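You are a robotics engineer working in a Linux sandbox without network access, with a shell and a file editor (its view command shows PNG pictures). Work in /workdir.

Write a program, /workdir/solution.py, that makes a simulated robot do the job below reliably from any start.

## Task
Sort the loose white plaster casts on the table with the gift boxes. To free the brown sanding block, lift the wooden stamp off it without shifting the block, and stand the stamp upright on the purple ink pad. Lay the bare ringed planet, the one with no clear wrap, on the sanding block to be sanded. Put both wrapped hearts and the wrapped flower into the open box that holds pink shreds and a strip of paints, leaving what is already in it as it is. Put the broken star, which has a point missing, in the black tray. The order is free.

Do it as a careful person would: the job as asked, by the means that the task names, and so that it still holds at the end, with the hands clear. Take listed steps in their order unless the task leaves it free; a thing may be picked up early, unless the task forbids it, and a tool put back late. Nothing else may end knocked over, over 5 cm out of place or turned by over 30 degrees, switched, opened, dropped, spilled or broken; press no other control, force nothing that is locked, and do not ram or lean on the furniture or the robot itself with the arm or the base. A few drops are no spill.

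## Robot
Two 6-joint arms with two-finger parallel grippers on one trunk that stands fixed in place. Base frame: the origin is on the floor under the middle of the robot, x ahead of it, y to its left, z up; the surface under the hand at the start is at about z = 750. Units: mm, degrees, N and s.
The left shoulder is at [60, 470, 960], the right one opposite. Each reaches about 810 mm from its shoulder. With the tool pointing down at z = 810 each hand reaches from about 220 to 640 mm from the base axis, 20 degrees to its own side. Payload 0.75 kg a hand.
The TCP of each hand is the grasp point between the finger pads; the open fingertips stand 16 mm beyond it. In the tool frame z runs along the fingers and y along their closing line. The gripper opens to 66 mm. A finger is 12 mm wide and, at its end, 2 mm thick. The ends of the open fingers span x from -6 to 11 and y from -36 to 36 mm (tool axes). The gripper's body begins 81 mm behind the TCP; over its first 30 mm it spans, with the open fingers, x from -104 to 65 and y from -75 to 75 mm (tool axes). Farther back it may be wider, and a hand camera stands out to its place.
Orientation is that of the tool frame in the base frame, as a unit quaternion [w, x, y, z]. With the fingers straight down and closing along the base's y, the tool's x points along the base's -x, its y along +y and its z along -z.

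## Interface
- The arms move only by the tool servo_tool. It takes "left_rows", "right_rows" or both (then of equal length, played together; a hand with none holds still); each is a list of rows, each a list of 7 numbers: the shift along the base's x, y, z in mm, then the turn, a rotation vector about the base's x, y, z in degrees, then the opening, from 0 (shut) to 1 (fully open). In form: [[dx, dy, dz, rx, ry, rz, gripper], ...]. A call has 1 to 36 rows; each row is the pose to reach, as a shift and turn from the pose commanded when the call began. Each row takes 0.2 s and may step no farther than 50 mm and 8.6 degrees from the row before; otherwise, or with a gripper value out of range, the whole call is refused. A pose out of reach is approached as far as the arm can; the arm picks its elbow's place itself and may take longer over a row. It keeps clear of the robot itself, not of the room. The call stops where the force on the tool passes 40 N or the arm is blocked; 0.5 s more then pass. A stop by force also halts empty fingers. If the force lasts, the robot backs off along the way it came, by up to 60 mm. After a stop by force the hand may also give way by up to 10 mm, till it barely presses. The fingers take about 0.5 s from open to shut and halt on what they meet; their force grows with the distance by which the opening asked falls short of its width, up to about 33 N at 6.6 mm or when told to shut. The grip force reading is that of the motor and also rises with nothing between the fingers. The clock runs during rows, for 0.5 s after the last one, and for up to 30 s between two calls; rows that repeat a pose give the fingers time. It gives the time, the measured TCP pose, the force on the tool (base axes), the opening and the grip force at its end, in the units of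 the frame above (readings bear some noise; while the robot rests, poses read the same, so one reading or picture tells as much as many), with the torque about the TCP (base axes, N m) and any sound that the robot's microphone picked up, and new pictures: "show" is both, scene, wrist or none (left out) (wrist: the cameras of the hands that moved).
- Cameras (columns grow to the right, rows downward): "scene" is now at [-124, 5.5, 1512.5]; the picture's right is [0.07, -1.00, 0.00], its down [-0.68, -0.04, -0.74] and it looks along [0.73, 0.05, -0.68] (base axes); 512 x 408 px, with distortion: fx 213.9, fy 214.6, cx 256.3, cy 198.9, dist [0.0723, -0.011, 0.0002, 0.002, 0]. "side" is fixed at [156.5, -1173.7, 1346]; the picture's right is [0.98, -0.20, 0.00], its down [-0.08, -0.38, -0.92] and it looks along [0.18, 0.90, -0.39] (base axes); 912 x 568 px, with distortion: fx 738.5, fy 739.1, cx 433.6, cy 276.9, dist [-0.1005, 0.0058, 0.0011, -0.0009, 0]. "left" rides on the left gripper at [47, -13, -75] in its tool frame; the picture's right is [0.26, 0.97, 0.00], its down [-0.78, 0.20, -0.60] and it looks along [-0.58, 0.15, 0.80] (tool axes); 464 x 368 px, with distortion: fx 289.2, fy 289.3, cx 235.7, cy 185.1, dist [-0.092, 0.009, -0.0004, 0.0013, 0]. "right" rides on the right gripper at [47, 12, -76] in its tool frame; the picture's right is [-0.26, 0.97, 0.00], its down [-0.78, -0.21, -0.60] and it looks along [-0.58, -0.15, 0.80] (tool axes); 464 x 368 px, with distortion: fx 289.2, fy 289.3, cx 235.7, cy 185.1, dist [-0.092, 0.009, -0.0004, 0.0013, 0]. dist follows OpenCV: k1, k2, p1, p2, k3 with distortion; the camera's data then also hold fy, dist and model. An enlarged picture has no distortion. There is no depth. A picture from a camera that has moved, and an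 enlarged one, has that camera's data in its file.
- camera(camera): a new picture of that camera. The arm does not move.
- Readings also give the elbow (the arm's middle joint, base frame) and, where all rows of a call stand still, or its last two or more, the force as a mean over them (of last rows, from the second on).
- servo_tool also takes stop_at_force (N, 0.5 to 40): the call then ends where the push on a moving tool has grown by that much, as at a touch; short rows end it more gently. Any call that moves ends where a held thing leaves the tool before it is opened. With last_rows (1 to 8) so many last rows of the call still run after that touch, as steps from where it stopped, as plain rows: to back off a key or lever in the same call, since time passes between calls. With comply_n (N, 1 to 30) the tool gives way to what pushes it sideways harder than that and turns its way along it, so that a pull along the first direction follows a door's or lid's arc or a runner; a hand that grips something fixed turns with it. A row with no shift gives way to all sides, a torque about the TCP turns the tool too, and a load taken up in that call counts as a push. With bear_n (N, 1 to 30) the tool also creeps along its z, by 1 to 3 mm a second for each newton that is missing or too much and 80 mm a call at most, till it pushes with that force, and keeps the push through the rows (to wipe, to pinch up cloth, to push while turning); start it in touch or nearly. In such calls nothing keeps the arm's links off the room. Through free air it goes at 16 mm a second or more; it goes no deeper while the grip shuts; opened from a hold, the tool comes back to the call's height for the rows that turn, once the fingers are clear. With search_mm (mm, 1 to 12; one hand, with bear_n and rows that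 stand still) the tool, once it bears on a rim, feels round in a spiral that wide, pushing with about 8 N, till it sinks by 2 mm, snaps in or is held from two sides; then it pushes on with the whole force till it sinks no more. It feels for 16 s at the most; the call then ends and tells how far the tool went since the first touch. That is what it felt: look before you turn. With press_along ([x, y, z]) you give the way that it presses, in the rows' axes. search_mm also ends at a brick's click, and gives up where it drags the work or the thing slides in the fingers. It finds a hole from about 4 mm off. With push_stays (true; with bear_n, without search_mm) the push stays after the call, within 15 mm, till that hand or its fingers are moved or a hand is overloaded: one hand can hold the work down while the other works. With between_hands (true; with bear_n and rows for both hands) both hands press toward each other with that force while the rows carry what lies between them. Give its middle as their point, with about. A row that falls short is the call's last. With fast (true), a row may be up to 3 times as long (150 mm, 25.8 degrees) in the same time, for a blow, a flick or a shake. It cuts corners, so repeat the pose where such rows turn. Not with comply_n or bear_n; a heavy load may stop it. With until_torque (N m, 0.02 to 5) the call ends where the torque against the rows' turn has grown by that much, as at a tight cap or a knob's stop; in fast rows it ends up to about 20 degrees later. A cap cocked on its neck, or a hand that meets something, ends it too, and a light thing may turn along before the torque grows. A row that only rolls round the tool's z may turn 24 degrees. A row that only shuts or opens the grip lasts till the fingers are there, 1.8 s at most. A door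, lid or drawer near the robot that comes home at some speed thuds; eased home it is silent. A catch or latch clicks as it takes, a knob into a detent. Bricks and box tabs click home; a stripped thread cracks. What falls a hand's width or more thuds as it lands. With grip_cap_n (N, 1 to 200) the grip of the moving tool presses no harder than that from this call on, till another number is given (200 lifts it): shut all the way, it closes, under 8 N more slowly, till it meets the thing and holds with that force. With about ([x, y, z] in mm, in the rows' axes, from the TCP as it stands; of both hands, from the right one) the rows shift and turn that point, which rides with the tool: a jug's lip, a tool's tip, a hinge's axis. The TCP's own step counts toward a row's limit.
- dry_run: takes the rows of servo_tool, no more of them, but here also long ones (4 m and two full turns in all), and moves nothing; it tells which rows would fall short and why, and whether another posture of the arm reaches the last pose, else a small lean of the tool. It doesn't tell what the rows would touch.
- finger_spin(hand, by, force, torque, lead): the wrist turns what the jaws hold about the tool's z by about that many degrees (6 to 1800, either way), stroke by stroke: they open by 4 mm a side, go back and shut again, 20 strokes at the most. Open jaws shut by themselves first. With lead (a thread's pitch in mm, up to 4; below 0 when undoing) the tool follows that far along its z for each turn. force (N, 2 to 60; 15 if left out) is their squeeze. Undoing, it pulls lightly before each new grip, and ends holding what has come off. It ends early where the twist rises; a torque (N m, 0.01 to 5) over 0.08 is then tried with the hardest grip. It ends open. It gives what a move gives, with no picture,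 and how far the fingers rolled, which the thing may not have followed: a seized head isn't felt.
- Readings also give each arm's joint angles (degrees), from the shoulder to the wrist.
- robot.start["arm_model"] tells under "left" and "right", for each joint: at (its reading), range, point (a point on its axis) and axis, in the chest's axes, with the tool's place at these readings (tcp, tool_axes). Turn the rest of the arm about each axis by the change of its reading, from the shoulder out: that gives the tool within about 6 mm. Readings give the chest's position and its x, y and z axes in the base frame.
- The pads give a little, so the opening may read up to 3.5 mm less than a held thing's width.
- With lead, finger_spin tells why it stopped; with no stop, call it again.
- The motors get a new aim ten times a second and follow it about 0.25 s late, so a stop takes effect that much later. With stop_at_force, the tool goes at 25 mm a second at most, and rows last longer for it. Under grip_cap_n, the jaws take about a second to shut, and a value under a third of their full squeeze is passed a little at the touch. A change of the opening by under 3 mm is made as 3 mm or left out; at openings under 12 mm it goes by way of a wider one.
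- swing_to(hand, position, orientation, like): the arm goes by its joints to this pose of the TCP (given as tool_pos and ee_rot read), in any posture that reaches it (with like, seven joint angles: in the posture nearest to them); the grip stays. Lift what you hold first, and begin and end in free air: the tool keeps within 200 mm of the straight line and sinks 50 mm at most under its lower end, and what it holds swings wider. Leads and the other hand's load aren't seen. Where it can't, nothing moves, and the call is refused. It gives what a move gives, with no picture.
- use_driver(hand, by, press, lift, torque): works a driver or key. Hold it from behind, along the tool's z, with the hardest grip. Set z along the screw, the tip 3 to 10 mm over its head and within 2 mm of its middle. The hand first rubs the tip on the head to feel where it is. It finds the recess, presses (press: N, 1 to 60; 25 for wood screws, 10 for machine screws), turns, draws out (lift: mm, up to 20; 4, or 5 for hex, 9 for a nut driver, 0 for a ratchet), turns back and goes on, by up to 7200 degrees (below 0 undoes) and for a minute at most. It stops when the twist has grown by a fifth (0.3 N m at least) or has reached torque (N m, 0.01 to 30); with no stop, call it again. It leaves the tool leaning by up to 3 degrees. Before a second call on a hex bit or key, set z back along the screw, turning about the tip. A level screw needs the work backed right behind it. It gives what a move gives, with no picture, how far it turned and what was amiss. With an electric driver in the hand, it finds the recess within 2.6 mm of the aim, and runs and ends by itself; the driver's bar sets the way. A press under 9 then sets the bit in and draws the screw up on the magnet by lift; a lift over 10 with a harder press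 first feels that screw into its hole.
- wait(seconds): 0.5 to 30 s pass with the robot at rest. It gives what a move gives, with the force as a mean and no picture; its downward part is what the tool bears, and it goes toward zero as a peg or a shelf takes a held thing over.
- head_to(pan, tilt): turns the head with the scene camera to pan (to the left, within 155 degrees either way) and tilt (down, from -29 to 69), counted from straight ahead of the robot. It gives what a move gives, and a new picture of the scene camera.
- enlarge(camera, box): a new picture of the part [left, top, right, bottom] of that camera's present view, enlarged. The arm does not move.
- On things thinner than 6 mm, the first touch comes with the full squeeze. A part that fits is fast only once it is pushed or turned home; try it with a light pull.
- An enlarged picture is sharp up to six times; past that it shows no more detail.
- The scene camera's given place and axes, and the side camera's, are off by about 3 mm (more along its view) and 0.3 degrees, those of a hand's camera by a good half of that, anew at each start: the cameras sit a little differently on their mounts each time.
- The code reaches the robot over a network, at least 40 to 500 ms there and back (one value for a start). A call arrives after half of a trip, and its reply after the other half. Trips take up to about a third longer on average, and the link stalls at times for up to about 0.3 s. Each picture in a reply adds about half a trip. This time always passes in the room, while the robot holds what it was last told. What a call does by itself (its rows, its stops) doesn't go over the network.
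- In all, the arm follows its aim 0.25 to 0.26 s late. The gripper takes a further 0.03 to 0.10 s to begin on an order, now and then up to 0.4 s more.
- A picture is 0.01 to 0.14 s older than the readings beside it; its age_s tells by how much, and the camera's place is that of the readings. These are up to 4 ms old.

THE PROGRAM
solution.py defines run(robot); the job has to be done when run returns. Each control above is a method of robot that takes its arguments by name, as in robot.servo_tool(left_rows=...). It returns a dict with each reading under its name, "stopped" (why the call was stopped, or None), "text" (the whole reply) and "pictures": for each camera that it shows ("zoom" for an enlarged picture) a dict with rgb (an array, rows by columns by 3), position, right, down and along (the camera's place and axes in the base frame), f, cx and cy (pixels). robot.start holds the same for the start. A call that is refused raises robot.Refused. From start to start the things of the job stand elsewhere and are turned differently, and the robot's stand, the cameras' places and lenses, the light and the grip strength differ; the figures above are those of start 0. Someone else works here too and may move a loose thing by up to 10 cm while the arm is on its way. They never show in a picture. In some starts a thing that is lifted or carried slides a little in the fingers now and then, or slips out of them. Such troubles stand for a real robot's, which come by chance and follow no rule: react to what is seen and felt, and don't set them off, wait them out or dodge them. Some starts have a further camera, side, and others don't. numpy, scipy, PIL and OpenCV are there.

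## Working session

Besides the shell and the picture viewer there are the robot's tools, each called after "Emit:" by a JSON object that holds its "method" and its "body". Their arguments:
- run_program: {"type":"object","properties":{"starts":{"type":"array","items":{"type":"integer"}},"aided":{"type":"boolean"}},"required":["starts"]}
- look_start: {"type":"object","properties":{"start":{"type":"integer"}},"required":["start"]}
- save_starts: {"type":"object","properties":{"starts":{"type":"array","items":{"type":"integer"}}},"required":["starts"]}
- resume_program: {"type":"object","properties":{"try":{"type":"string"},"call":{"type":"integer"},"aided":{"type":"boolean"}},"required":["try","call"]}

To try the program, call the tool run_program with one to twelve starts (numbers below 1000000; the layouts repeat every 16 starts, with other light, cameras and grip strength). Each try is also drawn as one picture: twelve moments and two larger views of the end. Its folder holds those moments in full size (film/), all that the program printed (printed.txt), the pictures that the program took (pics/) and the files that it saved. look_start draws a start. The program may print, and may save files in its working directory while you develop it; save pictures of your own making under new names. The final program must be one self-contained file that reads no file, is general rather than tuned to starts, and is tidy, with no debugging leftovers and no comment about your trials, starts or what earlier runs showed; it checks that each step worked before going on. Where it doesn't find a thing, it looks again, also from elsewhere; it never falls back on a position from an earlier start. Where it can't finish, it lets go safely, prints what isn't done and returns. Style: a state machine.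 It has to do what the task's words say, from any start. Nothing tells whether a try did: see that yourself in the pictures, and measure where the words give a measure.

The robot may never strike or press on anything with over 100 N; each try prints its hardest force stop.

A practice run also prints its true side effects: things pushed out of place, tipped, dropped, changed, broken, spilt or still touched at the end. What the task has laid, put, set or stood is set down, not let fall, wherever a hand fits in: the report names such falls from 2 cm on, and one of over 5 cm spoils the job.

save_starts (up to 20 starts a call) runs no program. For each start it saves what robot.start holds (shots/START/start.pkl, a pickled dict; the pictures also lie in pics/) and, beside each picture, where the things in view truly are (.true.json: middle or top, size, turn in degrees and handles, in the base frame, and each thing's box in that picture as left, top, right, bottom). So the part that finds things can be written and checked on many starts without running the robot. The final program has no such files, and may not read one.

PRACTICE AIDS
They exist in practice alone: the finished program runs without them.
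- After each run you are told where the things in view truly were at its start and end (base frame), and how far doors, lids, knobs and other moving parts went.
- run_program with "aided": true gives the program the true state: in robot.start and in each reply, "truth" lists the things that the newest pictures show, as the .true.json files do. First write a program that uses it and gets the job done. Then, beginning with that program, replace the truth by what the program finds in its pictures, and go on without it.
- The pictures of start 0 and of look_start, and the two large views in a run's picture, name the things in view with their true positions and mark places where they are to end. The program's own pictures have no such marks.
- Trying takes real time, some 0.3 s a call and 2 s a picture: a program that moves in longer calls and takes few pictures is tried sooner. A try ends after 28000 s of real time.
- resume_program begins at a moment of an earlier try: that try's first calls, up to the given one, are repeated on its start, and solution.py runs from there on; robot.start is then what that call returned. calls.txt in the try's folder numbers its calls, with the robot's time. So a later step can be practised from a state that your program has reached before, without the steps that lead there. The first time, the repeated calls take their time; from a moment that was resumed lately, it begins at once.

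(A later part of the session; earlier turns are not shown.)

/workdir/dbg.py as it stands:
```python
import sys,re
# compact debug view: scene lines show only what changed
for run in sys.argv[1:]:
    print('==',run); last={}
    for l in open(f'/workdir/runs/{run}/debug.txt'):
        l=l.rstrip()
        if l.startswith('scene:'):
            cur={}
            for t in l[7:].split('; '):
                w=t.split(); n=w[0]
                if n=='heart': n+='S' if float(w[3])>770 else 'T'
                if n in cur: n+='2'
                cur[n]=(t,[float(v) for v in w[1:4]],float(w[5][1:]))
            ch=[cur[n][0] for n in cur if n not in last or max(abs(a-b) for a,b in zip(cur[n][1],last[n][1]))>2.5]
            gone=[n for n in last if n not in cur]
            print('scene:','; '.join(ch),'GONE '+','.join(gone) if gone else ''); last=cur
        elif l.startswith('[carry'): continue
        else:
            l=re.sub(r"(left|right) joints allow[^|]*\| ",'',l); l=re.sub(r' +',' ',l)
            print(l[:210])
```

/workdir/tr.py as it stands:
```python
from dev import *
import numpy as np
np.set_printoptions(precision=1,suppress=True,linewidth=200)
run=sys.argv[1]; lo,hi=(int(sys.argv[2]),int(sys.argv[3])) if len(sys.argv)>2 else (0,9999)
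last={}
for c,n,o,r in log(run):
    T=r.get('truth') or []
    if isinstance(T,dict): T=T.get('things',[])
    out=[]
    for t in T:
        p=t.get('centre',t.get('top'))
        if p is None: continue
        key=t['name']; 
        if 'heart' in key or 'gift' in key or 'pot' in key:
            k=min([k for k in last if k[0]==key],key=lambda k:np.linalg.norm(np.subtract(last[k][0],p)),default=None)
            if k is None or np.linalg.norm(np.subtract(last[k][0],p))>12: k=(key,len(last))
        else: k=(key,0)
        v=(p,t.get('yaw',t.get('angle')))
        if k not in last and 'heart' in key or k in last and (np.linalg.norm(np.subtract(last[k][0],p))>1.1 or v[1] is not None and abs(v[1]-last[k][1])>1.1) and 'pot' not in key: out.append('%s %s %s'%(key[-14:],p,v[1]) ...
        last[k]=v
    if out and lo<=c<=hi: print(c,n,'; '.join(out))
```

View /workdir/v/pots.png

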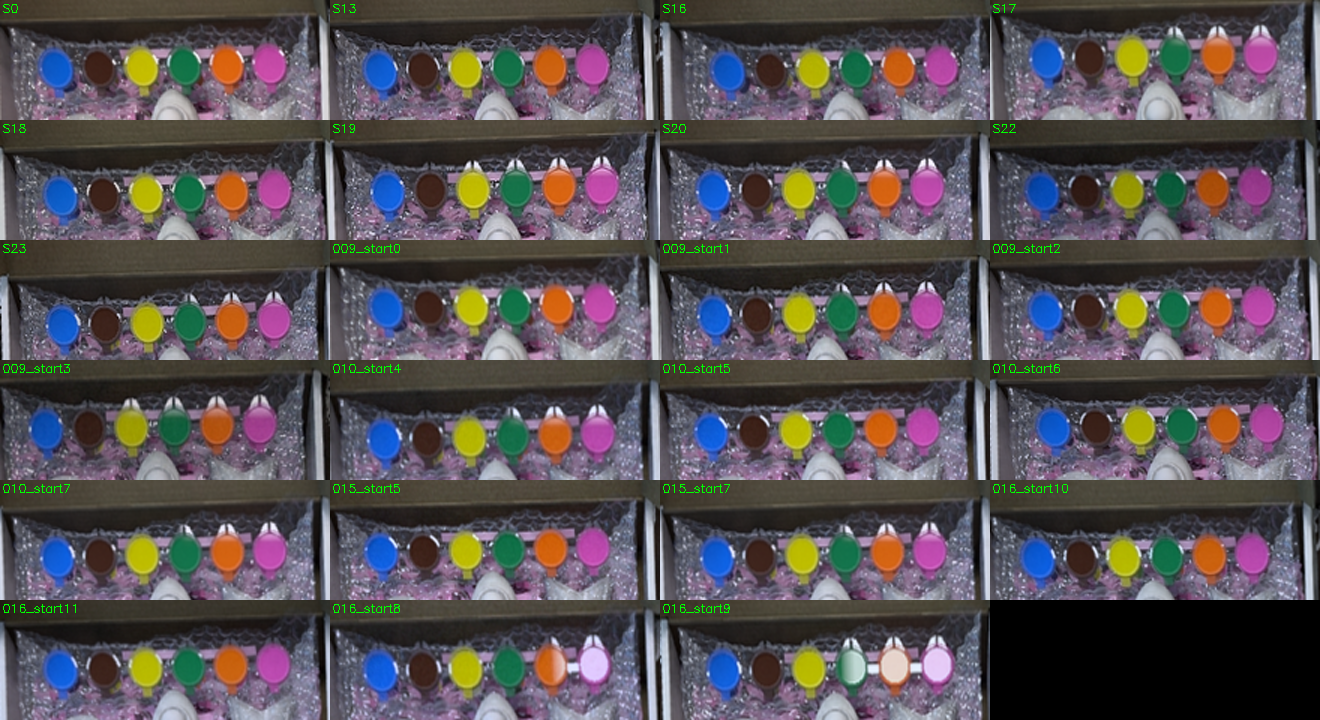

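```bash
cd /workdir; python3 dbg.py 016_start8; python3 tr.py 016_start8
```

```text
== 016_start8
scene: box 429 132 750 y2 s0.60; block 464 -216 750 y-90 s0.77; pad 459 -123 750 y0 s0.85; sponge 462 -36 750 y-90 s0.74; tray 581 -366 750 y90 s0.76; stamp 462 -214 781 y-91 s0.62; heart 431 345 750 y177 s0.76; star 458 -497 750 y116 s0.73; flower 462 442 750 y26 s0.73; heart 466 -36 782 y-85 s0.69; planet 467 -298 750 y-2 s0.65 
 cal left 240 1 (244, np.int64(215)) [-1.5 -0.4 0.3 5.6 -0.9 2. -2. -0.1 -0.1]
 cal left 240 2 (245, np.int64(221)) [-1.6 -0.5 0.4 5.8 -1. 1.9 -3. -0.6 -0.3]
 cal left 240 3 (187, np.int64(183)) [-1.7 -0.5 0.5 5.9 -1.1 1.5 -4.3 -1. -0.5]
 cal left 90 4 (41, np.int64(32)) [-2. -0.7 0.1 5.4 -0.4 2.3 -3. 2.6 -1.6]
 cal left 50 4 (41, np.int64(32)) [-2. -0.7 0.1 5.4 -0.4 2.3 -3. 2.6 -1.6]
 cal right -520 1 (643, np.int64(627)) [-0.6 0.1 -0.4 2.6 1.2 -0.3 1.6 -0.6 0.3]
 cal right -520 2 (382, np.int64(372)) [-0.6 0.1 -0.2 2.5 1.2 -0.1 2.8 -1.3 0.3]
 cal right -520 3 (264, np.int64(258)) [-0.5 0.1 -0.2 2.4 1.1 -0.2 3.4 -0.9 0.8]
 cal right -220 4 (123, np.int64(73)) [-0.4 -0.5 0.4 2.3 1.2 0.5 6.3 -0.6 0.3]
 cal right -160 5 (79, np.int64(48)) [-0.3 -1.3 0.7 2.4 1.1 0.9 8.8 -0.6 0.4]
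[choose call 36 t 68]
MOVE heart: right y42 l28 q5=26 room10 turn0 up34 bk40 slot -63.0 cost46 to [421.1 71.9 790. ]
 look heart shift [12.5 12.5] turn -6 score 0.56 pics 5 call 39
TROUBLE the heart isn't where it was call 39
[recover call 39 t 75]
scene:  
[choose call 46 t 83]
MOVE heart: right y42 l28 q5=26 room10 turn0 up34 bk40 slot -63.0 cost46 to [421.1 71.9 790. ]
 look heart shift [12. 13.] turn -6 score 0.59 pics 5 call 49
 down miss [ 1. 1.6 5.7 0.4 -0.3 -0.1] gap 65.9 f 9
 shut miss [ 1.6 3.1 5.9 0.6 -0.4 0.3] gap 55.6 f 8
 carried miss [-0.2 -1. -0.3 0.2 0.2 0.1] gap 55.6 f 2
 look open box shift [0. 0.] turn 0 score 1.00 pics 5 call 54
 feel 19.2/7 18.8/8 17.9/9 17.1/9 16.4/10 15.9/10 15.3/12 14.1/12 13.9/14 touch
 set miss [-0.3 6.7 8. 0.9 -1.3 0.8] gap 55.6 f 4
scene: box 426 129 750 y3 s0.60; sponge 464 -33 750 y88 s0.79 GONE heartS
[choose call 73 t 129]
MOVE stamp: right y60 l8 q5=50 room9 turn-90 up16 bk0 slot None cost6 to [ 459.3 -122.7 764.5]
 look stamp shift [-0.5 -2.5] turn 7 score 0.57 pics 6 call 76
 down miss [ 1.1 -0.4 0.6 -0.1 0.2 0.2] gap 60.7 f 3
 shut miss [ 2.5 1. 1.1 -0.1 -0.4 0.2] gap 24.4 f 1
 carried miss [ 0.1 -1.5 -0.6 -0.3 0. 0.4] gap 25.2 f -1
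 look ink pad shift [-0.5 4. ] turn 0 score 0.97 pics 7 call 81
 feel 11.8/4 11.5/6 11.2/7 11.2/10 11.0/11 touch
 set miss [ 1.2 0.9 5. 0.4 -0.5 0.2] gap 25.0 f 8
scene: stamp 461 -122 764 y-6 s0.68 
[choose call 96 t 168]
MOVE broken star: right y116 l0 q5=39 room36 turn30 up34 bk0 slot None cost5 to [ 581.1 -365.9 754. ]
 look broken star shift [5. 3.5] turn -11 score 0.10 pics 8 call 99
TROUBLE the broken star isn't where it was call 99
[recover call 99 t 179]
scene: star 450 -548 750 y118 s0.78 
[choose call 106 t 187]
MOVE broken star: right y118 l0 q5=39 room60 turn30 up34 bk0 slot None cost5 to [ 581.1 -365.4 754. ]
 look broken star shift [ 1. -3.] turn 0 score 0.87 pics 9 call 109
 feel 12.0/5 10.8/8 10.7/11 10.5/15 touch
 down miss [-0.2 0.5 1.6 0.1 -0.2 0.2] gap 63.4 f 12
 shut miss [-1.7 -1.4 -0.5 -0. 0.1 -0. ] gap 41.8 f 14
 carried miss [-0.2 1.1 -0.1 0.2 0.1 -0.1] gap 41.8 f 1
 look black tray shift [3. 0.] turn 2 score 0.64 pics 10 call 118
 feel 12.2/5 10.4/5 8.7/5 8.4/6 8.2/10 8.1/12 touch
 set miss [ 1.1 1.2 2. -0.1 -0.5 -0. ] gap 41.8 f 9
scene: tray 578 -372 750 y-89 s0.73; star 581 -367 754 y147 s0.78 
[choose call 134 t 234]
MOVE PRE planet: right y-86 l-20 q5=40 room5 turn0 PUSH slot None cost21 to [ 465.4 -329.5 750. ]
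 look planet shift [0.5 1. ] turn 2 score 0.71 pics 11 call 137
 feel 13.1/6 10.1/5 8.4/8 8.2/10 8.0/12 touch
 down miss [-0. -0.6 -1. -0.2 -0.3 -0.1] gap 64.9 f 8
 pushed miss [-0.5 0.6 3.7 -0.1 0.1 0.2] gap 54.2 f -7
scene: planet 467 -323 750 y1 s0.82 
[choose call 154 t 267]
MOVE planet: right y167 l24 q5=74 room7 turn-80 up16 bk0 slot None cost9 to [ 462. -215.7 781. ]
 look planet shift [ 3. -1.5] turn 1 score 0.84 pics 12 call 157
 feel 13.1/-7 12.6/-6 12.1/-4 11.7/-4 11.2/-3 11.1/-1 10.3/-1 9.6/0 9.2/2 9.0/4 8.9/8 8.8/10 8.7/12 touch
 down miss [ 4. 1.5 -0.2 0.3 -1.9 -0.7] gap 62.4 f 8
 shut miss [ 4.2 -0.4 -0.1 0.1 -1.9 -0.5] gap 43.5 f 9
 carried miss [-0.7 0.2 0. -0. 0. 0.1] gap 43.5 f 4
 look sanding block shift [0. 3.5] turn -1 score 0.57 pics 12 call 176
 feel 14.0/6 11.3/6 9.8/6 6.9/6 5.8/6 5.2/8 5.1/12 touch
 set miss [-0.1 1.6 -0.8 0.5 -0.3 -0. ] gap 43.5 f 6
scene: block 473 -216 750 y89 s0.70; planet 469 -203 781 y-77 s0.81 
[choose call 193 t 327]
MOVE flower: left y-154 l-12 q5=28 room11 turn0 up24 bk24 slot 63.0 cost20 to [407.6 187.9 790. ]
 look flower shift [0. 2.5] turn -2 score 0.69 pics 5 call 196
 feel 12.5/6 10.5/6 9.1/7 9.0/13 touch
 down miss [ 0.7 1.3 -0. -0.2 -0. 0.6] gap 65.9 f 12
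 shut miss [ 0.4 3. -0.2 -0.1 0. 0.5] gap 52.9 f 10
 carried miss [-1.2 -0.8 -1.4 0. 0.1 0.2] gap 52.9 f 1
 look open box shift [3.8 4.3] turn 0 score 1.00 pics 5 call 206
 feel 12.1/5 10.7/5 9.0/6 7.6/6 7.4/9 7.2/13 touch
 set miss [ 0.6 -0.2 1.2 -0.2 -0.4 -0.3] gap 52.9 f 7
scene:  GONE flower
[choose call 222 t 379]
MOVE heart: left y-139 l0 q5=41 room11 turn-50 up24 bk40 slot 0.0 cost18 to [410.8 128. 790. ]
 look heart shift [2. 0.5] turn 4 score 0.74 pics 6 call 225
 feel 12.7/6 11.6/9 11.6/12 touch
 down miss [ 1.2 0.9 2.6 -0. -0.4 -0.1] gap 65.9 f 9
 shut miss [-0.1 2.6 -0.5 0.3 0. 0. ] gap 54.2 f 12
 carried miss [-0.1 -0.8 1. -0. -0.1 0.2] gap 54.2 f 1
 look open box shift [-0.7 2.6] turn 0 score 1.00 pics 6 call 234
 feel 17.4/9 15.8/11 15.6/13 15.5/14 touch
 set miss [ 2.2 -1.6 9.8 -1.1 -0.8 -0. ] gap 54.2 f 7
scene:  GONE heartT
[choose call 249 t 433]
[finish call 249 t 433]
1 servo_tool  plaster heart [434.0, 344.0, 760.0] 175.0;  plaster heart [463.0, -40.0, 793.0] -90.0
32 servo_tool card offcut [523.0, -29.0, 752.0] -91.0
34 servo_tool paper shred [477.0, 95.0, 785.0] None
36 servo_tool card offcut [500.0, -500.0, 751.0] -90.0
38 servo_tool card offcut [523.0, -29.0, 752.0] -91.0
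41 servo_tool card offcut [500.0, -500.0, 751.0] -90.0
48 servo_tool card offcut [523.0, -29.0, 752.0] -91.0
51 servo_tool  plaster heart [469.0, -35.0, 794.0] -91.0; sponge [468.0, -37.0, 767.0] None
52 servo_tool  plaster heart [469.0, -34.0, 793.0] -91.0; sponge [469.0, -36.0, 767.0] None
53 servo_tool  plaster heart [412.0, 57.0, 828.0] -86.0
55 servo_tool  plaster heart [411.0, 61.0, 807.0] -85.0; paper shred [475.0, 95.0, 785.0] None
57 servo_tool  plaster heart [411.0, 62.0, 806.0] -85.0
58 servo_tool  plaster heart [412.0, 62.0, 805.0] -85.0
62 servo_tool  plaster heart [412.0, 64.0, 802.0] -85.0
66 servo_tool sample box [431.0, 125.0, 753.0] -88.0;  plaster heart [411.0, 62.0, 798.0] -85.0; paper shred [474.0, 92.0, 785.0] None; plaster rocket [419.0, 124.0, 781.0] -88.0
68 servo_tool card offcut [500.0, -500.0, 751.0] -90.0
75 servo_tool sponge [466.0, -37.0, 767.0] None
79 servo_tool stamp [466.0, -220.0, 820.0] -90.0
80 servo_tool stamp [462.0, -129.0, 829.0] 175.0; card offcut [523.0, -29.0, 752.0] -91.0
82 servo_tool stamp [463.0, -128.0, 803.0] 175.0
84 servo_tool stamp [464.0, -127.0, 803.0] 174.0
86 servo_tool stamp [465.0, -126.0, 803.0] 174.0
91 servo_tool card offcut [500.0, -500.0, 751.0] -90.0
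98 servo_tool n plaster star [452.0, -552.0, 759.0] 118.0
116 servo_tool n plaster star [450.0, -553.0, 759.0] 117.0
117 servo_tool n plaster star [584.0, -367.0, 795.0] 147.0
119 servo_tool n plaster star [585.0, -364.0, 767.0] 147.0
120 servo_tool n plaster star [585.0, -364.0, 765.0] 147.0
127 servo_tool n plaster star [581.0, -370.0, 764.0] 147.0; black tray [576.0, -377.0, 754.0] -89.0; brush tray [576.0, -377.0, 762.0] -90.0
128 servo_tool n plaster star [582.0, -369.0, 764.0] 147.0
145 servo_tool plaster planet [468.0, -300.0, 761.0] 0.0; sanding block [463.0, -220.0, 766.0] -91.0
146 servo_tool plaster planet [466.0, -326.0, 760.0] 2.0
174 servo_tool plaster planet [461.0, -212.0, 808.0] -79.0
177 servo_tool plaster planet [461.0, -208.0, 800.0] -79.0; card offcut [524.0, -29.0, 752.0] -91.0
178 servo_tool plaster planet [461.0, -208.0, 797.0] -79.0
179 servo_tool plaster planet [461.0, -208.0, 795.0] -79.0
180 servo_tool plaster planet [460.0, -208.0, 793.0] -79.0
181 servo_tool plaster planet [461.0, -208.0, 792.0] -79.0
182 servo_tool plaster planet [461.0, -207.0, 791.0] -79.0
186 servo_tool plaster planet [470.0, -206.0, 791.0] -77.0; sanding block [473.0, -218.0, 766.0] -91.0
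187 servo_tool plaster planet [469.0, -207.0, 790.0] -77.0
188 servo_tool card offcut [500.0, -500.0, 751.0] -90.0
203 servo_tool plaster flower [464.0, 443.0, 760.0] -37.0
204 servo_tool plaster flower [408.0, 183.0, 820.0] -36.0; paper shred [397.0, 164.0, 780.0] None; plaster planet [415.0, 188.0, 779.0] -61.0
207 servo_tool plaster flower [413.0, 189.0, 804.0] -36.0
208 servo_tool plaster flower [413.0, 189.0, 802.0] -36.0
210 servo_tool plaster flower [412.0, 189.0, 799.0] -36.0
211 servo_tool plaster flower [413.0, 188.0, 799.0] -36.0
214 camera paper shred [384.0, 191.0, 771.0] None
215 servo_tool paper shred [397.0, 164.0, 780.0] None; paper shred [384.0, 191.0, 772.0] None
216 servo_tool paper shred [397.0, 164.0, 780.0] None; paper shred [384.0, 191.0, 772.0] None
224 servo_tool paper shred [397.0, 164.0, 780.0] None
231 servo_tool  plaster heart [432.0, 346.0, 760.0] 175.0
232 servo_tool  plaster heart [411.0, 123.0, 823.0] 121.0; sample box [432.0, 125.0, 778.0] -88.0
233 servo_tool sample box [431.0, 125.0, 753.0] -88.0; sample box [432.0, 125.0, 778.0] -88.0
234 camera sample box [431.0, 125.0, 753.0] -88.0; sample box [432.0, 125.0, 778.0] -88.0
235 servo_tool  plaster heart [412.0, 126.0, 809.0] 119.0; sample box [431.0, 125.0, 753.0] -88.0; sample box [432.0, 125.0, 778.0] -88.0
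236 servo_tool  plaster heart [413.0, 125.0, 807.0] 119.0; sample box [431.0, 125.0, 753.0] -88.0; sample box [432.0, 125.0, 778.0] -88.0
237 servo_tool sample box [431.0, 125.0, 753.0] -88.0; sample box [432.0, 125.0, 778.0] -88.0
238 servo_tool sample box [431.0, 125.0, 753.0] -88.0; sample box [432.0, 125.0, 778.0] -88.0
239 servo_tool sample box [431.0, 125.0, 753.0] -88.0; sample box [432.0, 125.0, 778.0] -88.0
240 camera sample box [431.0, 125.0, 753.0] -88.0; sample box [432.0, 125.0, 778.0] -88.0
241 servo_tool  plaster heart [415.0, 113.0, 801.0] 103.0; sample box [431.0, 125.0, 753.0] -88.0;  plaster heart [410.0, 54.0, 799.0] -87.0; sample box [432.0, 125.0, 778.0] -88.0
242 servo_tool sample box [431.0, 125.0, 753.0] -88.0; sample box lid [506.0, 128.0, 855.0] None
```

```bash
cd /workdir; python3 dbg.py 016_start11 | grep -v " cal "; python3 tr.py 016_start11
```

```text
== 016_start11
scene: box 330 125 750 y2 s1.00; block 362 -222 750 y-90 s0.87; pad 358 -129 750 y0 s0.89; sponge 362 -43 750 y-90 s0.79; tray 479 -373 750 y90 s0.84; stamp 361 -221 781 y-90 s0.61; heart 327 307 750 y-56 s0.78; flower 334 409 750 y-22 s0.72; planet 365 -304 750 y-3 s0.69; heart 365 -42 782 y-86 s0.68; star 436 -496 750 y94 s0.65 
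[choose call 36 t 69]
MOVE heart: right y-132 l-24 q5=23 room10 turn-70 up34 bk24 slot -63.0 cost42 to [316.8 65. 790. ]
 look heart shift [2. 3.] turn -6 score 0.69 pics 5 call 40
 down miss [ 0.1 0.5 3. 0.1 -0.1 0.2] gap 66.0 f 8
 shut miss [ 0.8 1.5 3.6 0.5 -0. -0.1] gap 54.5 f 6
 carried miss [-0.3 -0.1 0.5 0.2 0.1 0. ] gap 54.5 f 0
 look open box shift [7.7 4. ] turn 0 score 1.00 pics 5 call 46
 feel 15.4/6 14.5/8 14.1/8 12.4/8 10.0/8 9.7/9 9.4/12 touch
 set miss [ 2.4 1.7 3.5 0.7 -0.7 -0.2] gap 54.5 f 6
scene:  GONE heartS
[choose call 64 t 122]
MOVE stamp: right y-39 l4 q5=51 room9 turn80 up16 bk0 slot None cost5 to [ 358.5 -128.7 764.5]
 look stamp shift [ 1.5 -4. ] turn -3 score 0.63 pics 6 call 67
 down miss [-0.6 -0. 1.5 -0.1 -0.3 0.1] gap 59.3 f 7
 shut miss [-0.4 -1.7 -0.3 -0.2 -0.1 0.3] gap 24.4 f 5
 carried miss [-1.8 -0.4 -0.6 -0.1 0. -0.5] gap 24.4 f -1
 look ink pad shift [1.5 0.5] turn 0 score 0.88 pics 6 call 72
 feel 13.7/6 11.9/6 9.5/6 7.5/6 6.4/7 5.9/8 4.6/10 4.3/11 4.1/12 touch
 set miss [ 0.3 1.6 -1.9 0.7 -0.6 -0.6] gap 23.9 f 4
scene: stamp 353 -129 764 y-10 s0.75 
[choose call 91 t 168]
MOVE broken star: right y-86 l0 q5=38 room30 turn50 up34 bk0 slot None cost5 to [ 479.1 -372.8 754. ]
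 look broken star shift [ 1. -1.5] turn 1 score 0.77 pics 7 call 94
 feel 12.6/5 10.5/6 9.3/9 9.2/13 touch
 down miss [-0. -0.3 0.2 0. -0.2 -0. ] gap 63.2 f 9
 shut miss [-0.4 -0.4 -0. -0.1 -0.1 -0. ] gap 41.4 f 8
 carried miss [-0.9 1. -0.8 0.2 -0.1 -0.2] gap 41.4 f 2
 look black tray shift [1. 1.] turn -1 score 0.95 pics 8 call 103
 feel 13.1/5 11.1/6 8.9/5 7.3/5 6.8/8 6.6/12 touch
 set miss [ 1.4 0.7 0.6 -0. -0.4 0.2] gap 41.4 f 9
scene: tray 485 -364 750 y90 s0.86; star 484 -364 754 y142 s0.75 
[choose call 119 t 212]
MOVE PRE planet: right y92 l20 q5=30 room6 turn0 PUSH slot None cost24 to [ 362.8 -335.4 750. ]
 look planet shift [-2. -1.] turn 6 score 0.60 pics 9 call 122
 feel 19.1/22 touch
 down miss [ 2.6 -0.6 10.3 0.1 -0.3 -0.8] gap 66.0 f 8
TROUBLE the fingers didn't get down round the planet call 125
[recover call 125 t 229]
scene: block 362 -220 750 y-89 s0.94; planet 366 -299 750 y-3 s0.65 
[choose call 132 t 237]
MOVE PRE planet: right y93 l20 q5=30 room5 turn0 PUSH slot None cost24 to [ 364.4 -331. 750. ]
 look planet shift [-0.5 -1. ] turn 4 score 0.62 pics 10 call 135
 feel 20.4/25 touch
 down miss [ 4. 0.5 11.6 0.7 -0.3 -0.5] gap 66.0 f 9
TROUBLE the fingers didn't get down round the planet call 138
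[recover call 138 t 255]
scene: block 363 -215 750 y-89 s0.93; planet 370 -294 750 y-4 s0.60 
[choose call 145 t 263]
MOVE PRE planet: right y92 l20 q5=30 room4 turn0 PUSH slot None cost25 to [ 367.8 -326. 750. ]
 look planet shift [-1. -1.5] turn 2 score 0.58 pics 11 call 148
 feel 20.8/23 touch
 down miss [ 4.4 -0.3 11.9 0.6 -0.2 -1. ] gap 66.0 f 7
TROUBLE the fingers didn't get down round the planet call 151
[recover call 151 t 281]
scene: block 365 -211 750 y-88 s0.92; pad 359 -125 750 y2 s0.71; stamp 353 -125 764 y-4 s0.74; planet 374 -290 750 y-8 s0.56 
[choose call 158 t 289]
MOVE PRE planet: right y-92 l-20 q5=28 room1 turn0 PUSH slot None cost35 to [ 369.2 -321.2 750. ]
 look planet shift [0.5 0. ] turn 0 score 0.64 pics 12 call 161
 feel 12.4/7 10.8/7 9.8/9 9.4/12 9.2/16 touch
 down miss [ 2.2 1.8 0.3 0.3 -0.7 0. ] gap 66.0 f 6
 pushed miss [ 0.4 0.3 3.1 -0.1 -0.1 0.4] gap 54.1 f -10
scene: pad 360 -122 750 y2 s0.71; stamp 353 -122 764 y-6 s0.73; planet 372 -321 750 y-6 s0.76 
[choose call 178 t 324]
MOVE planet: right y-6 l-12 q5=49 room10 turn-120 up16 bk0 slot None cost8 to [ 364.8 -208.9 781. ]
 look planet shift [-0.5 0. ] turn 0 score 0.91 pics 13 call 181
 feel 12.7/6 10.7/6 8.1/5 7.6/11 touch
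 down miss [-1. -0.1 -1.4 0.1 -0.1 0.2] gap 62.1 f 6
 shut miss [-0.9 -1.4 0. 0.1 0.2 -0.1] gap 44.9 f 7
 carried miss [-0.4 -0.2 -0. -0.4 0.2 0.1] gap 44.9 f 2
 look sanding block shift [ 3.5 -3. ] turn -2 score 0.74 pics 13 call 191
 feel 14.3/7 11.4/7 9.2/5 7.3/6 6.9/10 6.6/10 6.2/13 touch
 set miss [ 2.3 1.6 0.2 0.6 -0.6 0.2] gap 44.9 f 8
scene: block 371 -215 750 y-89 s0.52; planet 371 -216 781 y56 s0.76 
[choose call 208 t 376]
MOVE flower: left y38 l28 q5=25 room11 turn-20 up24 bk0 slot 63.0 cost19 to [312.8 184.9 790. ]
 look flower shift [ 0.5 -0.5] turn 0 score 0.79 pics 4 call 211
 feel 10.7/3 10.3/7 7.8/7 6.9/10 6.6/29 touch
 down miss [ 0.4 1.4 -2.4 -0. -0.2 0.2] gap 66.0 f 20
 shut miss [ 0.9 1.9 0. 0.3 -0.3 0. ] gap 53.4 f 15
 carried miss [-0.6 1.5 -0.5 -0.1 -0. -0.1] gap 52.7 f 1
 look open box shift [-6. 1.6] turn 0 score 1.00 pics 4 call 221
 feel 12.7/6 10.6/5 9.5/6 6.8/5 5.9/6 5.2/9 5.1/12 touch
 set miss [ 0.6 -1.1 -0.8 -0.5 -0.4 -0.5] gap 52.7 f 6
scene:  GONE flower
[choose call 238 t 428]
MOVE heart: left y-102 l8 q5=28 room7 turn110 up24 bk24 slot 0.0 cost21 to [314.8 124.9 790. ]
 look heart shift [1. 1.] turn 1 score 0.84 pics 5 call 241
 feel 13.1/6 11.8/6 10.2/13 touch
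 down miss [ 0.1 -0.1 1.2 -0.1 0. -0.2] gap 65.8 f 9
 shut miss [-2.7 0.6 -0.4 0.1 0.6 -0.1] gap 54.5 f 15
 carried miss [-0.9 0.1 0.3 0.2 0.1 -0.1] gap 54.5 f 1
 look open box shift [0. 0.] turn 0 score 1.00 pics 5 call 250
 feel 17.0/10 13.1/5 11.7/6 9.5/8 9.2/11 touch
 set miss [ 2.4 -1.4 3.2 -0.5 -0.3 0.2] gap 54.5 f 6
scene:  GONE heartT
[choose call 265 t 479]
[finish call 265 t 479]
1 servo_tool  plaster heart [327.0, 310.0, 760.0] -57.0;  plaster heart [363.0, -40.0, 793.0] -90.0
34 servo_tool paper shred [377.0, 95.0, 785.0] None
39 servo_tool card offcut [423.0, -29.0, 752.0] -91.0
42 servo_tool  plaster heart [364.0, -39.0, 792.0] -90.0; sponge [365.0, -39.0, 766.0] None
43 servo_tool  plaster heart [363.0, -36.0, 793.0] -90.0
44 servo_tool  plaster heart [301.0, 67.0, 830.0] -154.0; sample box [332.0, 129.0, 778.0] -88.0
45 servo_tool sample box [332.0, 129.0, 753.0] -88.0;  plaster heart [313.0, 68.0, 830.0] -154.0
47 servo_tool  plaster heart [322.0, 72.0, 805.0] -155.0
50 servo_tool  plaster heart [322.0, 72.0, 802.0] -155.0
51 servo_tool  plaster heart [322.0, 72.0, 800.0] -154.0
53 servo_tool  plaster heart [322.0, 73.0, 799.0] -154.0; sample box [333.0, 130.0, 778.0] -88.0
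54 servo_tool sample box [333.0, 130.0, 753.0] -88.0; sample box [333.0, 130.0, 778.0] -88.0
55 camera sample box [333.0, 130.0, 753.0] -88.0; sample box [333.0, 130.0, 778.0] -88.0
56 servo_tool sample box [332.0, 129.0, 753.0] -88.0;  plaster heart [316.0, 74.0, 799.0] -158.0; d plaster star [327.0, 70.0, 779.0] -52.0; paper shred [376.0, 95.0, 785.0] None
66 servo_tool sponge [365.0, -39.0, 767.0] None
70 servo_tool stamp [362.0, -222.0, 821.0] -90.0; sanding block [364.0, -221.0, 766.0] -90.0
71 servo_tool stamp [353.0, -130.0, 836.0] -8.0
73 servo_tool stamp [356.0, -128.0, 811.0] -8.0
74 servo_tool stamp [356.0, -129.0, 810.0] -8.0
75 servo_tool stamp [356.0, -129.0, 807.0] -8.0
76 servo_tool stamp [356.0, -130.0, 805.0] -8.0
93 servo_tool card offcut [400.0, -500.0, 751.0] -90.0
102 servo_tool n plaster star [480.0, -366.0, 796.0] 142.0
104 servo_tool n plaster star [482.0, -366.0, 770.0] 142.0
105 servo_tool n plaster star [482.0, -366.0, 768.0] 142.0
106 servo_tool n plaster star [482.0, -366.0, 766.0] 142.0
107 servo_tool n plaster star [482.0, -366.0, 764.0] 142.0
112 servo_tool n plaster star [488.0, -358.0, 764.0] 142.0; black tray [487.0, -362.0, 754.0] -89.0; brush tray [487.0, -362.0, 762.0] -90.0
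113 servo_tool n plaster star [487.0, -359.0, 764.0] 142.0
124 servo_tool plaster planet [367.0, -297.0, 761.0] -2.0; sanding block [364.0, -219.0, 766.0] -90.0
137 servo_tool plaster planet [370.0, -291.0, 761.0] -4.0; sanding block [365.0, -214.0, 766.0] -89.0
150 servo_tool stamp [357.0, -124.0, 803.0] -5.0; ink pad [361.0, -123.0, 757.0] 2.0; plaster planet [374.0, -287.0, 761.0] -7.0; sanding block [367.0, -210.0, 766.0] -88.0
166 servo_tool stamp [358.0, -122.0, 803.0] -6.0
169 servo_tool plaster planet [378.0, -289.0, 761.0] -3.0
170 servo_tool plaster planet [372.0, -319.0, 761.0] -5.0
189 servo_tool plaster planet [368.0, -320.0, 808.0] -125.0
190 servo_tool plaster planet [361.0, -209.0, 807.0] -125.0
192 servo_tool plaster planet [366.0, -211.0, 799.0] -125.0
193 servo_tool plaster planet [366.0, -211.0, 796.0] -125.0
194 servo_tool plaster planet [366.0, -211.0, 794.0] -125.0
195 servo_tool plaster planet [366.0, -211.0, 792.0] -125.0
198 servo_tool plaster planet [367.0, -210.0, 791.0] -125.0
201 servo_tool plaster planet [373.0, -214.0, 791.0] -125.0; sanding block [374.0, -210.0, 766.0] -88.0
202 servo_tool plaster planet [372.0, -215.0, 791.0] -125.0
210 servo_tool paper shred [287.0, 194.0, 770.0] None; paper shred [299.0, 167.0, 781.0] None
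219 servo_tool plaster flower [336.0, 416.0, 760.0] -21.0
220 servo_tool plaster flower [315.0, 191.0, 823.0] -44.0
222 servo_tool plaster flower [309.0, 190.0, 807.0] -44.0
223 servo_tool plaster flower [309.0, 191.0, 805.0] -44.0
225 servo_tool plaster flower [309.0, 191.0, 801.0] -44.0
228 servo_tool plaster flower [310.0, 190.0, 799.0] -44.0; plaster rocket [321.0, 127.0, 781.0] -89.0
231 servo_tool plaster flower [300.0, 187.0, 795.0] -58.0
232 servo_tool plaster rocket [320.0, 128.0, 781.0] -89.0
241 camera paper shred [375.0, 143.0, 785.0] None
242 servo_tool paper shred [299.0, 167.0, 779.0] None; paper shred [375.0, 143.0, 785.0] None
243 servo_tool paper shred [299.0, 167.0, 779.0] None; paper shred [375.0, 143.0, 785.0] None
244 servo_tool paper shred [299.0, 167.0, 779.0] None; paper shred [375.0, 143.0, 785.0] None
245 servo_tool paper shred [299.0, 167.0, 779.0] None; paper shred [375.0, 143.0, 785.0] None
246 servo_tool paper shred [299.0, 167.0, 779.0] None; paper shred [375.0, 143.0, 785.0] None
247 servo_tool  plaster heart [323.0, 311.0, 760.0] -57.0; paper shred [299.0, 167.0, 779.0] None; paper shred [375.0, 143.0, 785.0] None
248 servo_tool  plaster heart [293.0, 140.0, 825.0] 44.0; paper shred [299.0, 167.0, 779.0] None; sample box [332.0, 129.0, 778.0] -88.0
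249 servo_tool  plaster heart [316.0, 127.0, 825.0] 52.0; sample box [332.0, 129.0, 753.0] -88.0
251 servo_tool  plaster heart [319.0, 125.0, 812.0] 52.0; sample box [332.0, 129.0, 778.0] -88.0
252 servo_tool  plaster heart [319.0, 126.0, 808.0] 52.0; sample box [332.0, 129.0, 753.0] -88.0; plaster flower [299.0, 188.0, 794.0] -58.0; sample box [332.0, 129.0, 778.0] -88.0
253 servo_tool  plaster heart [319.0, 125.0, 806.0] 52.0; sample box [332.0, 129.0, 753.0] -88.0; plaster flower [300.0, 188.0, 794.0] -60.0; sample box [332.0, 129.0, 778.0] -88.0
254 servo_tool  plaster heart [319.0, 125.0, 804.0] 52.0; sample box [332.0, 129.0, 753.0] -88.0; plaster flower [301.0, 190.0, 794.0] -63.0; sample box [332.0, 129.0, 778.0] -88.0
255 servo_tool sample box [332.0, 129.0, 753.0] -88.0; sample box [332.0, 129.0, 778.0] -88.0
256 servo_tool sample box [332.0, 129.0, 753.0] -88.0; plaster flower [299.0, 190.0, 792.0] -72.0; sample box [332.0, 129.0, 778.0] -88.0
257 camera sample box [332.0, 129.0, 753.0] -88.0; sample box [332.0, 129.0, 778.0] -88.0
258 servo_tool sample box [332.0, 129.0, 753.0] -88.0; plaster flower [296.0, 198.0, 790.0] -85.0; sample box [332.0, 129.0, 778.0] -88.0; paper shred [299.0, 169.0, 779.0] None
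259 servo_tool sample box [332.0, 129.0, 753.0] -88.0
```

```bash
cd /workdir; ls runs/016_start11/*.jpg | xargs -n1 basename | tr '\n' ' '; echo; ls runs/016_start8/*.jpg | xargs -n1 basename | tr '\n' ' '; cat mont.py; cat t27.py; python3 dbg.py 016_start10 | grep -v " cal "; python3 tr.py 016_start10 | grep -v "shred\|offcut" | head -70
```

```text
d01_scene.jpg d02_look.jpg d03_look.jpg d05_scene.jpg d06_look.jpg d07_look.jpg d09_scene.jpg d10_look.jpg d11_look.jpg d13_scene.jpg d14_look.jpg d16_scene.jpg d17_look.jpg d19_scene.jpg d20_look.jpg d22_scene.jpg d23_look.jpg d25_scene.jpg d26_look.jpg d27_look.jpg d29_scene.jpg d30_look.jpg d31_look.jpg d33_scene.jpg d34_look.jpg d35_look.jpg d37_scene.jpg 
d01_scene.jpg d02_look.jpg d04_scene.jpg d05_look.jpg d06_look.jpg d08_scene.jpg d09_look.jpg d10_look.jpg d12_scene.jpg d13_look.jpg d15_scene.jpg d16_look.jpg d17_look.jpg d19_scene.jpg d20_look.jpg d22_scene.jpg d23_look.jpg d24_look.jpg d26_scene.jpg d27_look.jpg d28_look.jpg d30_scene.jpg d31_look.jpg d32_look.jpg d34_scene.jpg import sys,cv2,numpy as np
def mont(files,out,cols=3,w=None,labels=True):
    ims=[cv2.imread(f) if isinstance(f,str) else f for f in files]
    if w is None: w=ims[0].shape[1]
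    ims=[cv2.resize(i,(w,int(round(i.shape[0]*w/i.shape[1]))),interpolation=cv2.INTER_CUBIC if w>i.shape[1] else cv2.INTER_AREA) for i in ims]
    h=max(i.shape[0] for i in ims)
    rows=(len(ims)+cols-1)//cols
    M=np.zeros((rows*h,cols*w,3),np.uint8)
    for k,i in enumerate(ims):
        M[k//cols*h:k//cols*h+i.shape[0],k%cols*w:k%cols*w+w]=i
        if labels and isinstance(files[k],str): cv2.putText(M,files[k][-26:-4],(k%cols*w+3,k//cols*h+14),0,0.45,(0,255,255),1)
    cv2.imwrite(out,M)
if __name__=='__main__':
    mont(sys.argv[4:],sys.argv[1],int(sys.argv[2]),int(sys.argv[3]))
from t25 import *
import re
def replay(run,verbose=True):
    L=log(run); sc_calls=[c for c,n,o,r in L if n=='camera' and o['camera']=='scene']
    files=sorted(glob.glob(f'runs/{run}/survey*.pkl')); looks={}
    for l in open(f'runs/{run}/debug.txt'):
        m=re.match(r'  look (.*) shift (.*) turn.*score (\S+).*call (\d+)',l)
        if m: looks[int(m[4])]=m
    cal={s:Calibration(s) for s in SHOULDERS}; cur=None; seen=[]; sc=None
    for s,view,q,gap,c in pictures(run):
        if any(s==s2 and np.abs(q-q2).max()<4 for s2,q2 in seen): continue
        if c>40 and c not in looks and not run.startswith('015'): continue
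        seen.append((s,q))
        k=max(i for i,x in enumerate(sc_calls) if x<c)
        if k!=cur:
            v=view_of(globals(),files[k]); v=replace(v,rgb=balanced(v.rgb)); cur=k
            sc=read_scene(Chart.of(v,*WORK_AREA,TABLE_Z+10),sc,WANTED,[]); tab=TableMap(v,sc)
        yield s,masked(view,s,q,gap),q,gap,c,cal[s],sc,tab,looks.get(c)
if __name__=='__main__':
  for run in sys.argv[1:]:
    print('==',run)
    for s,view,q,gap,c,cal,sc,tab,m in replay(run):
        before=cal.hand(q); t0=time.time(); ok=cal.learn(view,q,tab); dt=time.time()-t0
        dy=cal.hand(q).at[1]-sc.one(BOX).pose.at[1]
        if not -300<dy<120: continue
        out='%3d %s dy%4.0f %s %s'%(c,s[0],dy,'%3d/%3d'%cal.last[::-1] if ok else '  no   ',before.step_to(cal.hand(q))[:3])
        if ok: out+=' g%.2f/%.2f'%(cal.gains[-1][1],np.median(cal.gains,axis=0)[1])
        if m:
            th=min((t for t in sc.things if t.kind.name==m[1]),key=lambda t:np.linalg.norm(t.pose.at-cal.hand(q).at))
            g=cal.corrected(replace(view,rgb=view.rgb*np.median(cal.gains,axis=0)),q); z=th.kind.slices[len(th.kind.slices)//2][0,2]
            f=Finder(Chart.of(g,th.pose.at[:2]-130,th.pose.at[:2]+130,th.pose.at[2]+z)); f.hide(sc.screens(th.pose.at[2]) if th.kind in CASTS else [])
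            fo=f.refit_box(th) if th.kind is BOX else f.fit(th,14,16)
            out+=' %s was %s %s now %s %.2f'%(m[1][-5:],m[2],m[3],(fo.pose.at-th.pose.at)[:2],fo.score)
        print(re.sub(' +',' ',out))
== 016_start10
scene: box 374 184 750 y2 s1.00; block 404 -165 750 y90 s0.76; pad 400 -72 750 y0 s0.90; sponge 404 15 750 y90 s0.79; tray 549 -336 750 y69 s0.93; stamp 402 -164 781 y88 s0.66; star 390 -474 750 y0 s0.83; flower 399 555 750 y-6 s0.77; heart 408 15 782 y-85 s0.67; heart 403 469 750 y-76 s0.66; planet 405 -246 750 y-3 s0.64 
[choose call 36 t 68]
MOVE heart: right y42 l28 q5=29 room10 turn0 up24 bk12 slot -63.0 cost45 to [365.1 123.3 790. ]
 look heart shift [0.5 0.5] turn -4 score 0.67 pics 6 call 39
 down miss [-0.5 0.4 2.7 0.2 -0.2 -0. ] gap 65.9 f 6
 shut miss [ 1.5 1.5 3. 0.4 -0.4 -0.2] gap 54.7 f 4
 carried miss [-0.6 -0.9 -0.5 0. -0.1 -0. ] gap 54.7 f 1
 look open box shift [0. 0.] turn 0 score 1.00 pics 6 call 44
 feel 12.6/4 12.4/6 11.6/7 11.4/8 10.9/8 10.5/10 9.9/10 8.6/10 8.0/11 touch
 set miss [-1.5 3.7 1.5 0.9 -0.9 0.4] gap 54.7 f 6
scene: box 370 183 750 y3 s1.00 GONE heartS
[choose call 63 t 109]
MOVE stamp: right y-47 l8 q5=60 room9 turn90 up16 bk0 slot None cost6 to [400.2 -71.6 764.5]
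 look stamp shift [1.5 1.5] turn 5 score 0.47 pics 7 call 66
 down miss [0.3 0.8 0.2 0. 0.1 0. ] gap 60.8 f 6
 shut miss [ 0.6 -0.6 -2.2 -0.1 -0.1 0.1] gap 25.1 f 5
 carried miss [-1.3 0.6 -0.7 -0.1 0. 0. ] gap 24.9 f 0
 look ink pad shift [-4. -1.] turn 3 score 0.97 pics 8 call 71
 feel 12.9/5 10.7/6 8.6/4 6.9/4 4.5/6 4.2/8 4.0/9 3.5/11 3.2/11 touch
 set miss [ 2.2 1.8 -2.8 0.4 -0.7 -0. ] gap 24.9 f 4
scene: stamp 399 -69 764 y-5 s0.69 
[choose call 90 t 155]
MOVE broken star: right y0 l0 q5=33 room60 turn0 up34 bk0 slot None cost5 to [ 549.2 -336.5 754. ]
 look broken star shift [ 1. -1.] turn -1 score 0.90 pics 9 call 93
 feel 13.1/6 10.9/7 8.4/6 8.0/10 8.0/16 touch
 down miss [-0.3 -1.2 -1. -0.1 0.2 0.5] gap 63.0 f 10
 shut miss [ 0.5 -0.4 -0.1 0.1 -0.1 0.4] gap 41.9 f 7
 carried miss [-0.4 -2.3 2.9 -0.1 -0.2 -0. ] gap 41.9 f 3
 look black tray shift [ 0.5 -0.5] turn -1 score 0.62 pics 10 call 103
 feel 14.4/5 12.4/5 9.7/4 7.0/6 6.8/8 6.6/10 6.6/13 touch
 set miss [ 1.1 1. 0.7 0.2 -0.5 0.1] gap 41.6 f 7
scene: tray 551 -327 750 y69 s0.94; star 550 -329 754 y0 s0.69 
[choose call 120 t 201]
MOVE PRE planet: right y-88 l-20 q5=34 room4 turn0 PUSH slot None cost21 to [ 402.3 -277.9 750. ]
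 look planet shift [0. 1.] turn 3 score 0.75 pics 11 call 123
 feel 13.1/6 10.3/7 9.4/8 9.3/10 9.3/13 touch
 down miss [ 2.6 2.2 0.5 0.6 -0.8 0.4] gap 65.7 f 4
 pushed miss [ 0.4 -0.2 2.7 0.1 -0.2 0. ] gap 54.6 f -9
scene: planet 404 -273 750 y2 s0.84 
[choose call 140 t 234]
MOVE planet: right y168 l20 q5=64 room8 turn-90 up16 bk0 slot None cost8 to [ 402.7 -164.2 781. ]
 look planet shift [ 3. -1.] turn 0 score 0.91 pics 12 call 143
 feel 13.4/5 10.9/5 8.1/6 7.5/8 7.5/12 touch
 down miss [-1. -0.1 -1.4 0. 0.1 -0.4] gap 61.5 f 6
 shut miss [-0.8 -0.5 0. 0. 0.2 -0.5] gap 44.0 f 7
 carried miss [-0.5 -0.4 -0.1 0. -0.1 -0. ] gap 44.0 f -8
 look sanding block shift [-0.5 -1. ] turn 0 score 0.54 pics 13 call 153
 feel 13.1/6 11.2/6 8.7/6 7.2/5 5.6/6 5.4/9 5.3/10 5.0/11 touch
 set miss [ 1.1 0.5 -0.9 0.9 -0.5 0.4] gap 44.0 f 6
scene: block 411 -165 750 y90 s0.86; planet 408 -164 781 y-86 s0.81 
[choose call 171 t 285]
MOVE flower: left y-126 l-20 q5=19 room10 turn-40 up24 bk12 slot 63.0 cost26 to [351.7 242.4 790. ]
 look flower shift [-1. 1.5] turn -2 score 0.66 pics 6 call 174
 feel 11.6/7 11.1/8 11.0/14 touch
 down miss [ 0.8 1.1 2. -0.2 -0.3 0.6] gap 65.9 f 11
 shut miss [ 0.1 3.2 -0.3 0.3 -0.2 0.6] gap 52.6 f 12
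 carried miss [-1.6 0.7 -1.4 0. 0.4 -0.1] gap 52.6 f 1
 look open box shift [1.9 0.5] turn 0 score 1.00 pics 6 call 183
 feel 13.9/5 11.7/7 8.3/5 6.7/6 5.1/7 4.7/10 4.5/13 touch
 set miss [ 2.2 -0.8 -1.4 -0.3 -0.9 -0.4] gap 52.6 f 8
scene:  GONE flower
[choose call 200 t 339]
MOVE heart: left y58 l28 q5=32 room11 turn-30 up34 bk24 slot 0.0 cost35 to [355.3 182.5 790. ]
 look heart shift [ 0. -0.5] turn -1 score 0.63 pics 7 call 203
 feel 12.2/7 10.3/7 8.8/7 8.5/13 touch
 down miss [ 0.9 0.3 -0.6 0.1 -0.1 0.4] gap 65.9 f 10
 shut miss [ 1. 1.1 0. 0.2 -0.2 0.4] gap 54.6 f 9
 carried miss [-0.9 -2.8 -0.5 -0.1 0.3 0. ] gap 54.6 f 1
 look open box shift [-2.6 -0.2] turn 0 score 1.00 pics 7 call 213
 feel 15.6/9 15.3/10 14.7/12 12.5/11 12.2/13 11.2/9 7.8/12 7.6/16 touch
 set miss [ 1.8 -2.1 1.8 -0.2 -0.9 -0.6] gap 54.5 f 8
scene: box 373 182 750 y1 s1.00 GONE heartT
[choose call 231 t 394]
[finish call 231 t 394]
1 servo_tool  plaster heart [406.0, 460.0, 760.0] -73.0;  plaster heart [413.0, 10.0, 793.0] -90.0
41 servo_tool  plaster heart [414.0, 11.0, 792.0] -90.0
42 servo_tool  plaster heart [416.0, 11.0, 792.0] -91.0
43 servo_tool  plaster heart [370.0, 115.0, 821.0] -86.0
52 servo_tool sample box [383.0, 180.0, 753.0] -88.0;  plaster heart [370.0, 119.0, 800.0] -86.0
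54 servo_tool  plaster heart [369.0, 120.0, 799.0] -86.0
56 servo_tool sample box [384.0, 177.0, 753.0] -88.0;  plaster heart [368.0, 119.0, 799.0] -85.0; d plaster star [379.0, 120.0, 779.0] -51.0
69 servo_tool stamp [415.0, -169.0, 820.0] -90.0
70 servo_tool stamp [410.0, -74.0, 837.0] -5.0
72 servo_tool stamp [409.0, -76.0, 812.0] -7.0
73 servo_tool stamp [410.0, -76.0, 809.0] -7.0
74 servo_tool stamp [409.0, -76.0, 807.0] -7.0
75 servo_tool stamp [410.0, -76.0, 806.0] -7.0
76 servo_tool stamp [410.0, -76.0, 803.0] -7.0
79 servo_tool stamp [411.0, -74.0, 803.0] -7.0
102 servo_tool n plaster star [558.0, -348.0, 798.0] -1.0
104 servo_tool n plaster star [561.0, -347.0, 771.0] -1.0; rinse jar [728.0, -315.0, 828.0] -86.0
105 servo_tool n plaster star [560.0, -347.0, 769.0] -1.0
106 servo_tool n plaster star [560.0, -347.0, 766.0] -1.0
107 servo_tool n plaster star [559.0, -347.0, 764.0] -1.0
109 servo_tool n plaster star [560.0, -346.0, 764.0] -1.0
111 servo_tool black tray [564.0, -341.0, 754.0] 71.0; brush tray [564.0, -341.0, 762.0] 70.0
113 servo_tool n plaster star [562.0, -338.0, 764.0] -1.0; black tray [565.0, -332.0, 754.0] 71.0; brush tray [565.0, -332.0, 762.0] 70.0
131 servo_tool plaster planet [418.0, -251.0, 761.0] 0.0
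132 servo_tool plaster planet [415.0, -278.0, 760.0] 2.0
152 servo_tool plaster planet [413.0, -166.0, 808.0] -87.0
155 servo_tool plaster planet [412.0, -169.0, 796.0] -87.0
156 servo_tool plaster planet [411.0, -169.0, 794.0] -87.0
157 servo_tool plaster planet [412.0, -169.0, 793.0] -87.0
158 servo_tool plaster planet [412.0, -169.0, 791.0] -87.0
161 servo_tool sanding block [415.0, -168.0, 766.0] -91.0
164 servo_tool plaster planet [419.0, -168.0, 791.0] -86.0; sanding block [423.0, -169.0, 766.0] -90.0
165 servo_tool plaster planet [418.0, -169.0, 790.0] -86.0
180 servo_tool plaster flower [401.0, 550.0, 760.0] -64.0
182 servo_tool plaster flower [356.0, 239.0, 823.0] -103.0
184 servo_tool plaster flower [359.0, 239.0, 808.0] -103.0
185 servo_tool plaster flower [359.0, 239.0, 806.0] -103.0
186 servo_tool plaster flower [359.0, 239.0, 803.0] -103.0
187 servo_tool plaster flower [359.0, 239.0, 801.0] -103.0
188 servo_tool plaster flower [359.0, 239.0, 799.0] -103.0
190 servo_tool plaster flower [361.0, 238.0, 799.0] -103.0
211 servo_tool  plaster heart [346.0, 246.0, 834.0] -102.0
212 servo_tool  plaster heart [360.0, 175.0, 834.0] -102.0; sample box [385.0, 177.0, 778.0] -88.0
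213 camera sample box [384.0, 177.0, 753.0] -88.0; sample box [385.0, 177.0, 778.0] -88.0
214 servo_tool  plaster heart [360.0, 175.0, 811.0] -102.0; sample box [384.0, 177.0, 753.0] -88.0; sample box [385.0, 177.0, 778.0] -88.0
215 servo_tool sample box [384.0, 177.0, 753.0] -88.0; sample box [385.0, 177.0, 778.0] -88.0
216 servo_tool sample box [385.0, 177.0, 753.0] -88.0; sample box [385.0, 177.0, 778.0] -88.0
217 servo_tool  plaster heart [361.0, 176.0, 809.0] -102.0; sample box [384.0, 177.0, 753.0] -88.0;  plaster heart [367.0, 114.0, 799.0] -84.0; sample box [385.0, 177.0, 778.0] -88.0; le paint strip [412.0, 180.0, 787.0] -87.0
218 servo_tool sample box [384.0, 177.0, 753.0] -88.0; sample box [385.0, 177.0, 778.0] -88.0
219 servo_tool sample box [385.0, 176.0, 753.0] -88.0;  plaster heart [367.0, 113.0, 799.0] -86.0; sample box [385.0, 176.0, 778.0] -88.0
220 servo_tool  plaster heart [360.0, 175.0, 803.0] -103.0; sample box [384.0, 176.0, 753.0] -88.0;  plaster heart [366.0, 111.0, 798.0] -87.0; sample box [385.0, 176.0, 778.0] -88.0
221 servo_tool sample box [385.0, 176.0, 753.0] -88.0; sample box [385.0, 176.0, 778.0] -88.0
222 servo_tool sample box [385.0, 176.0, 753.0] -88.0; sample box [385.0, 176.0, 778.0] -88.0
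223 camera sample box [385.0, 176.0, 753.0] -88.0; sample box [385.0, 176.0, 778.0] -88.0
224 servo_tool  plaster heart [360.0, 169.0, 802.0] -105.0; sample box [385.0, 176.0, 753.0] -88.0;  plaster heart [367.0, 106.0, 799.0] -90.0; sample box [385.0, 176.0, 778.0] -88.0
225 servo_tool sample box [385.0, 176.0, 753.0] -88.0; d plaster star [380.0, 118.0, 779.0] -51.0
```

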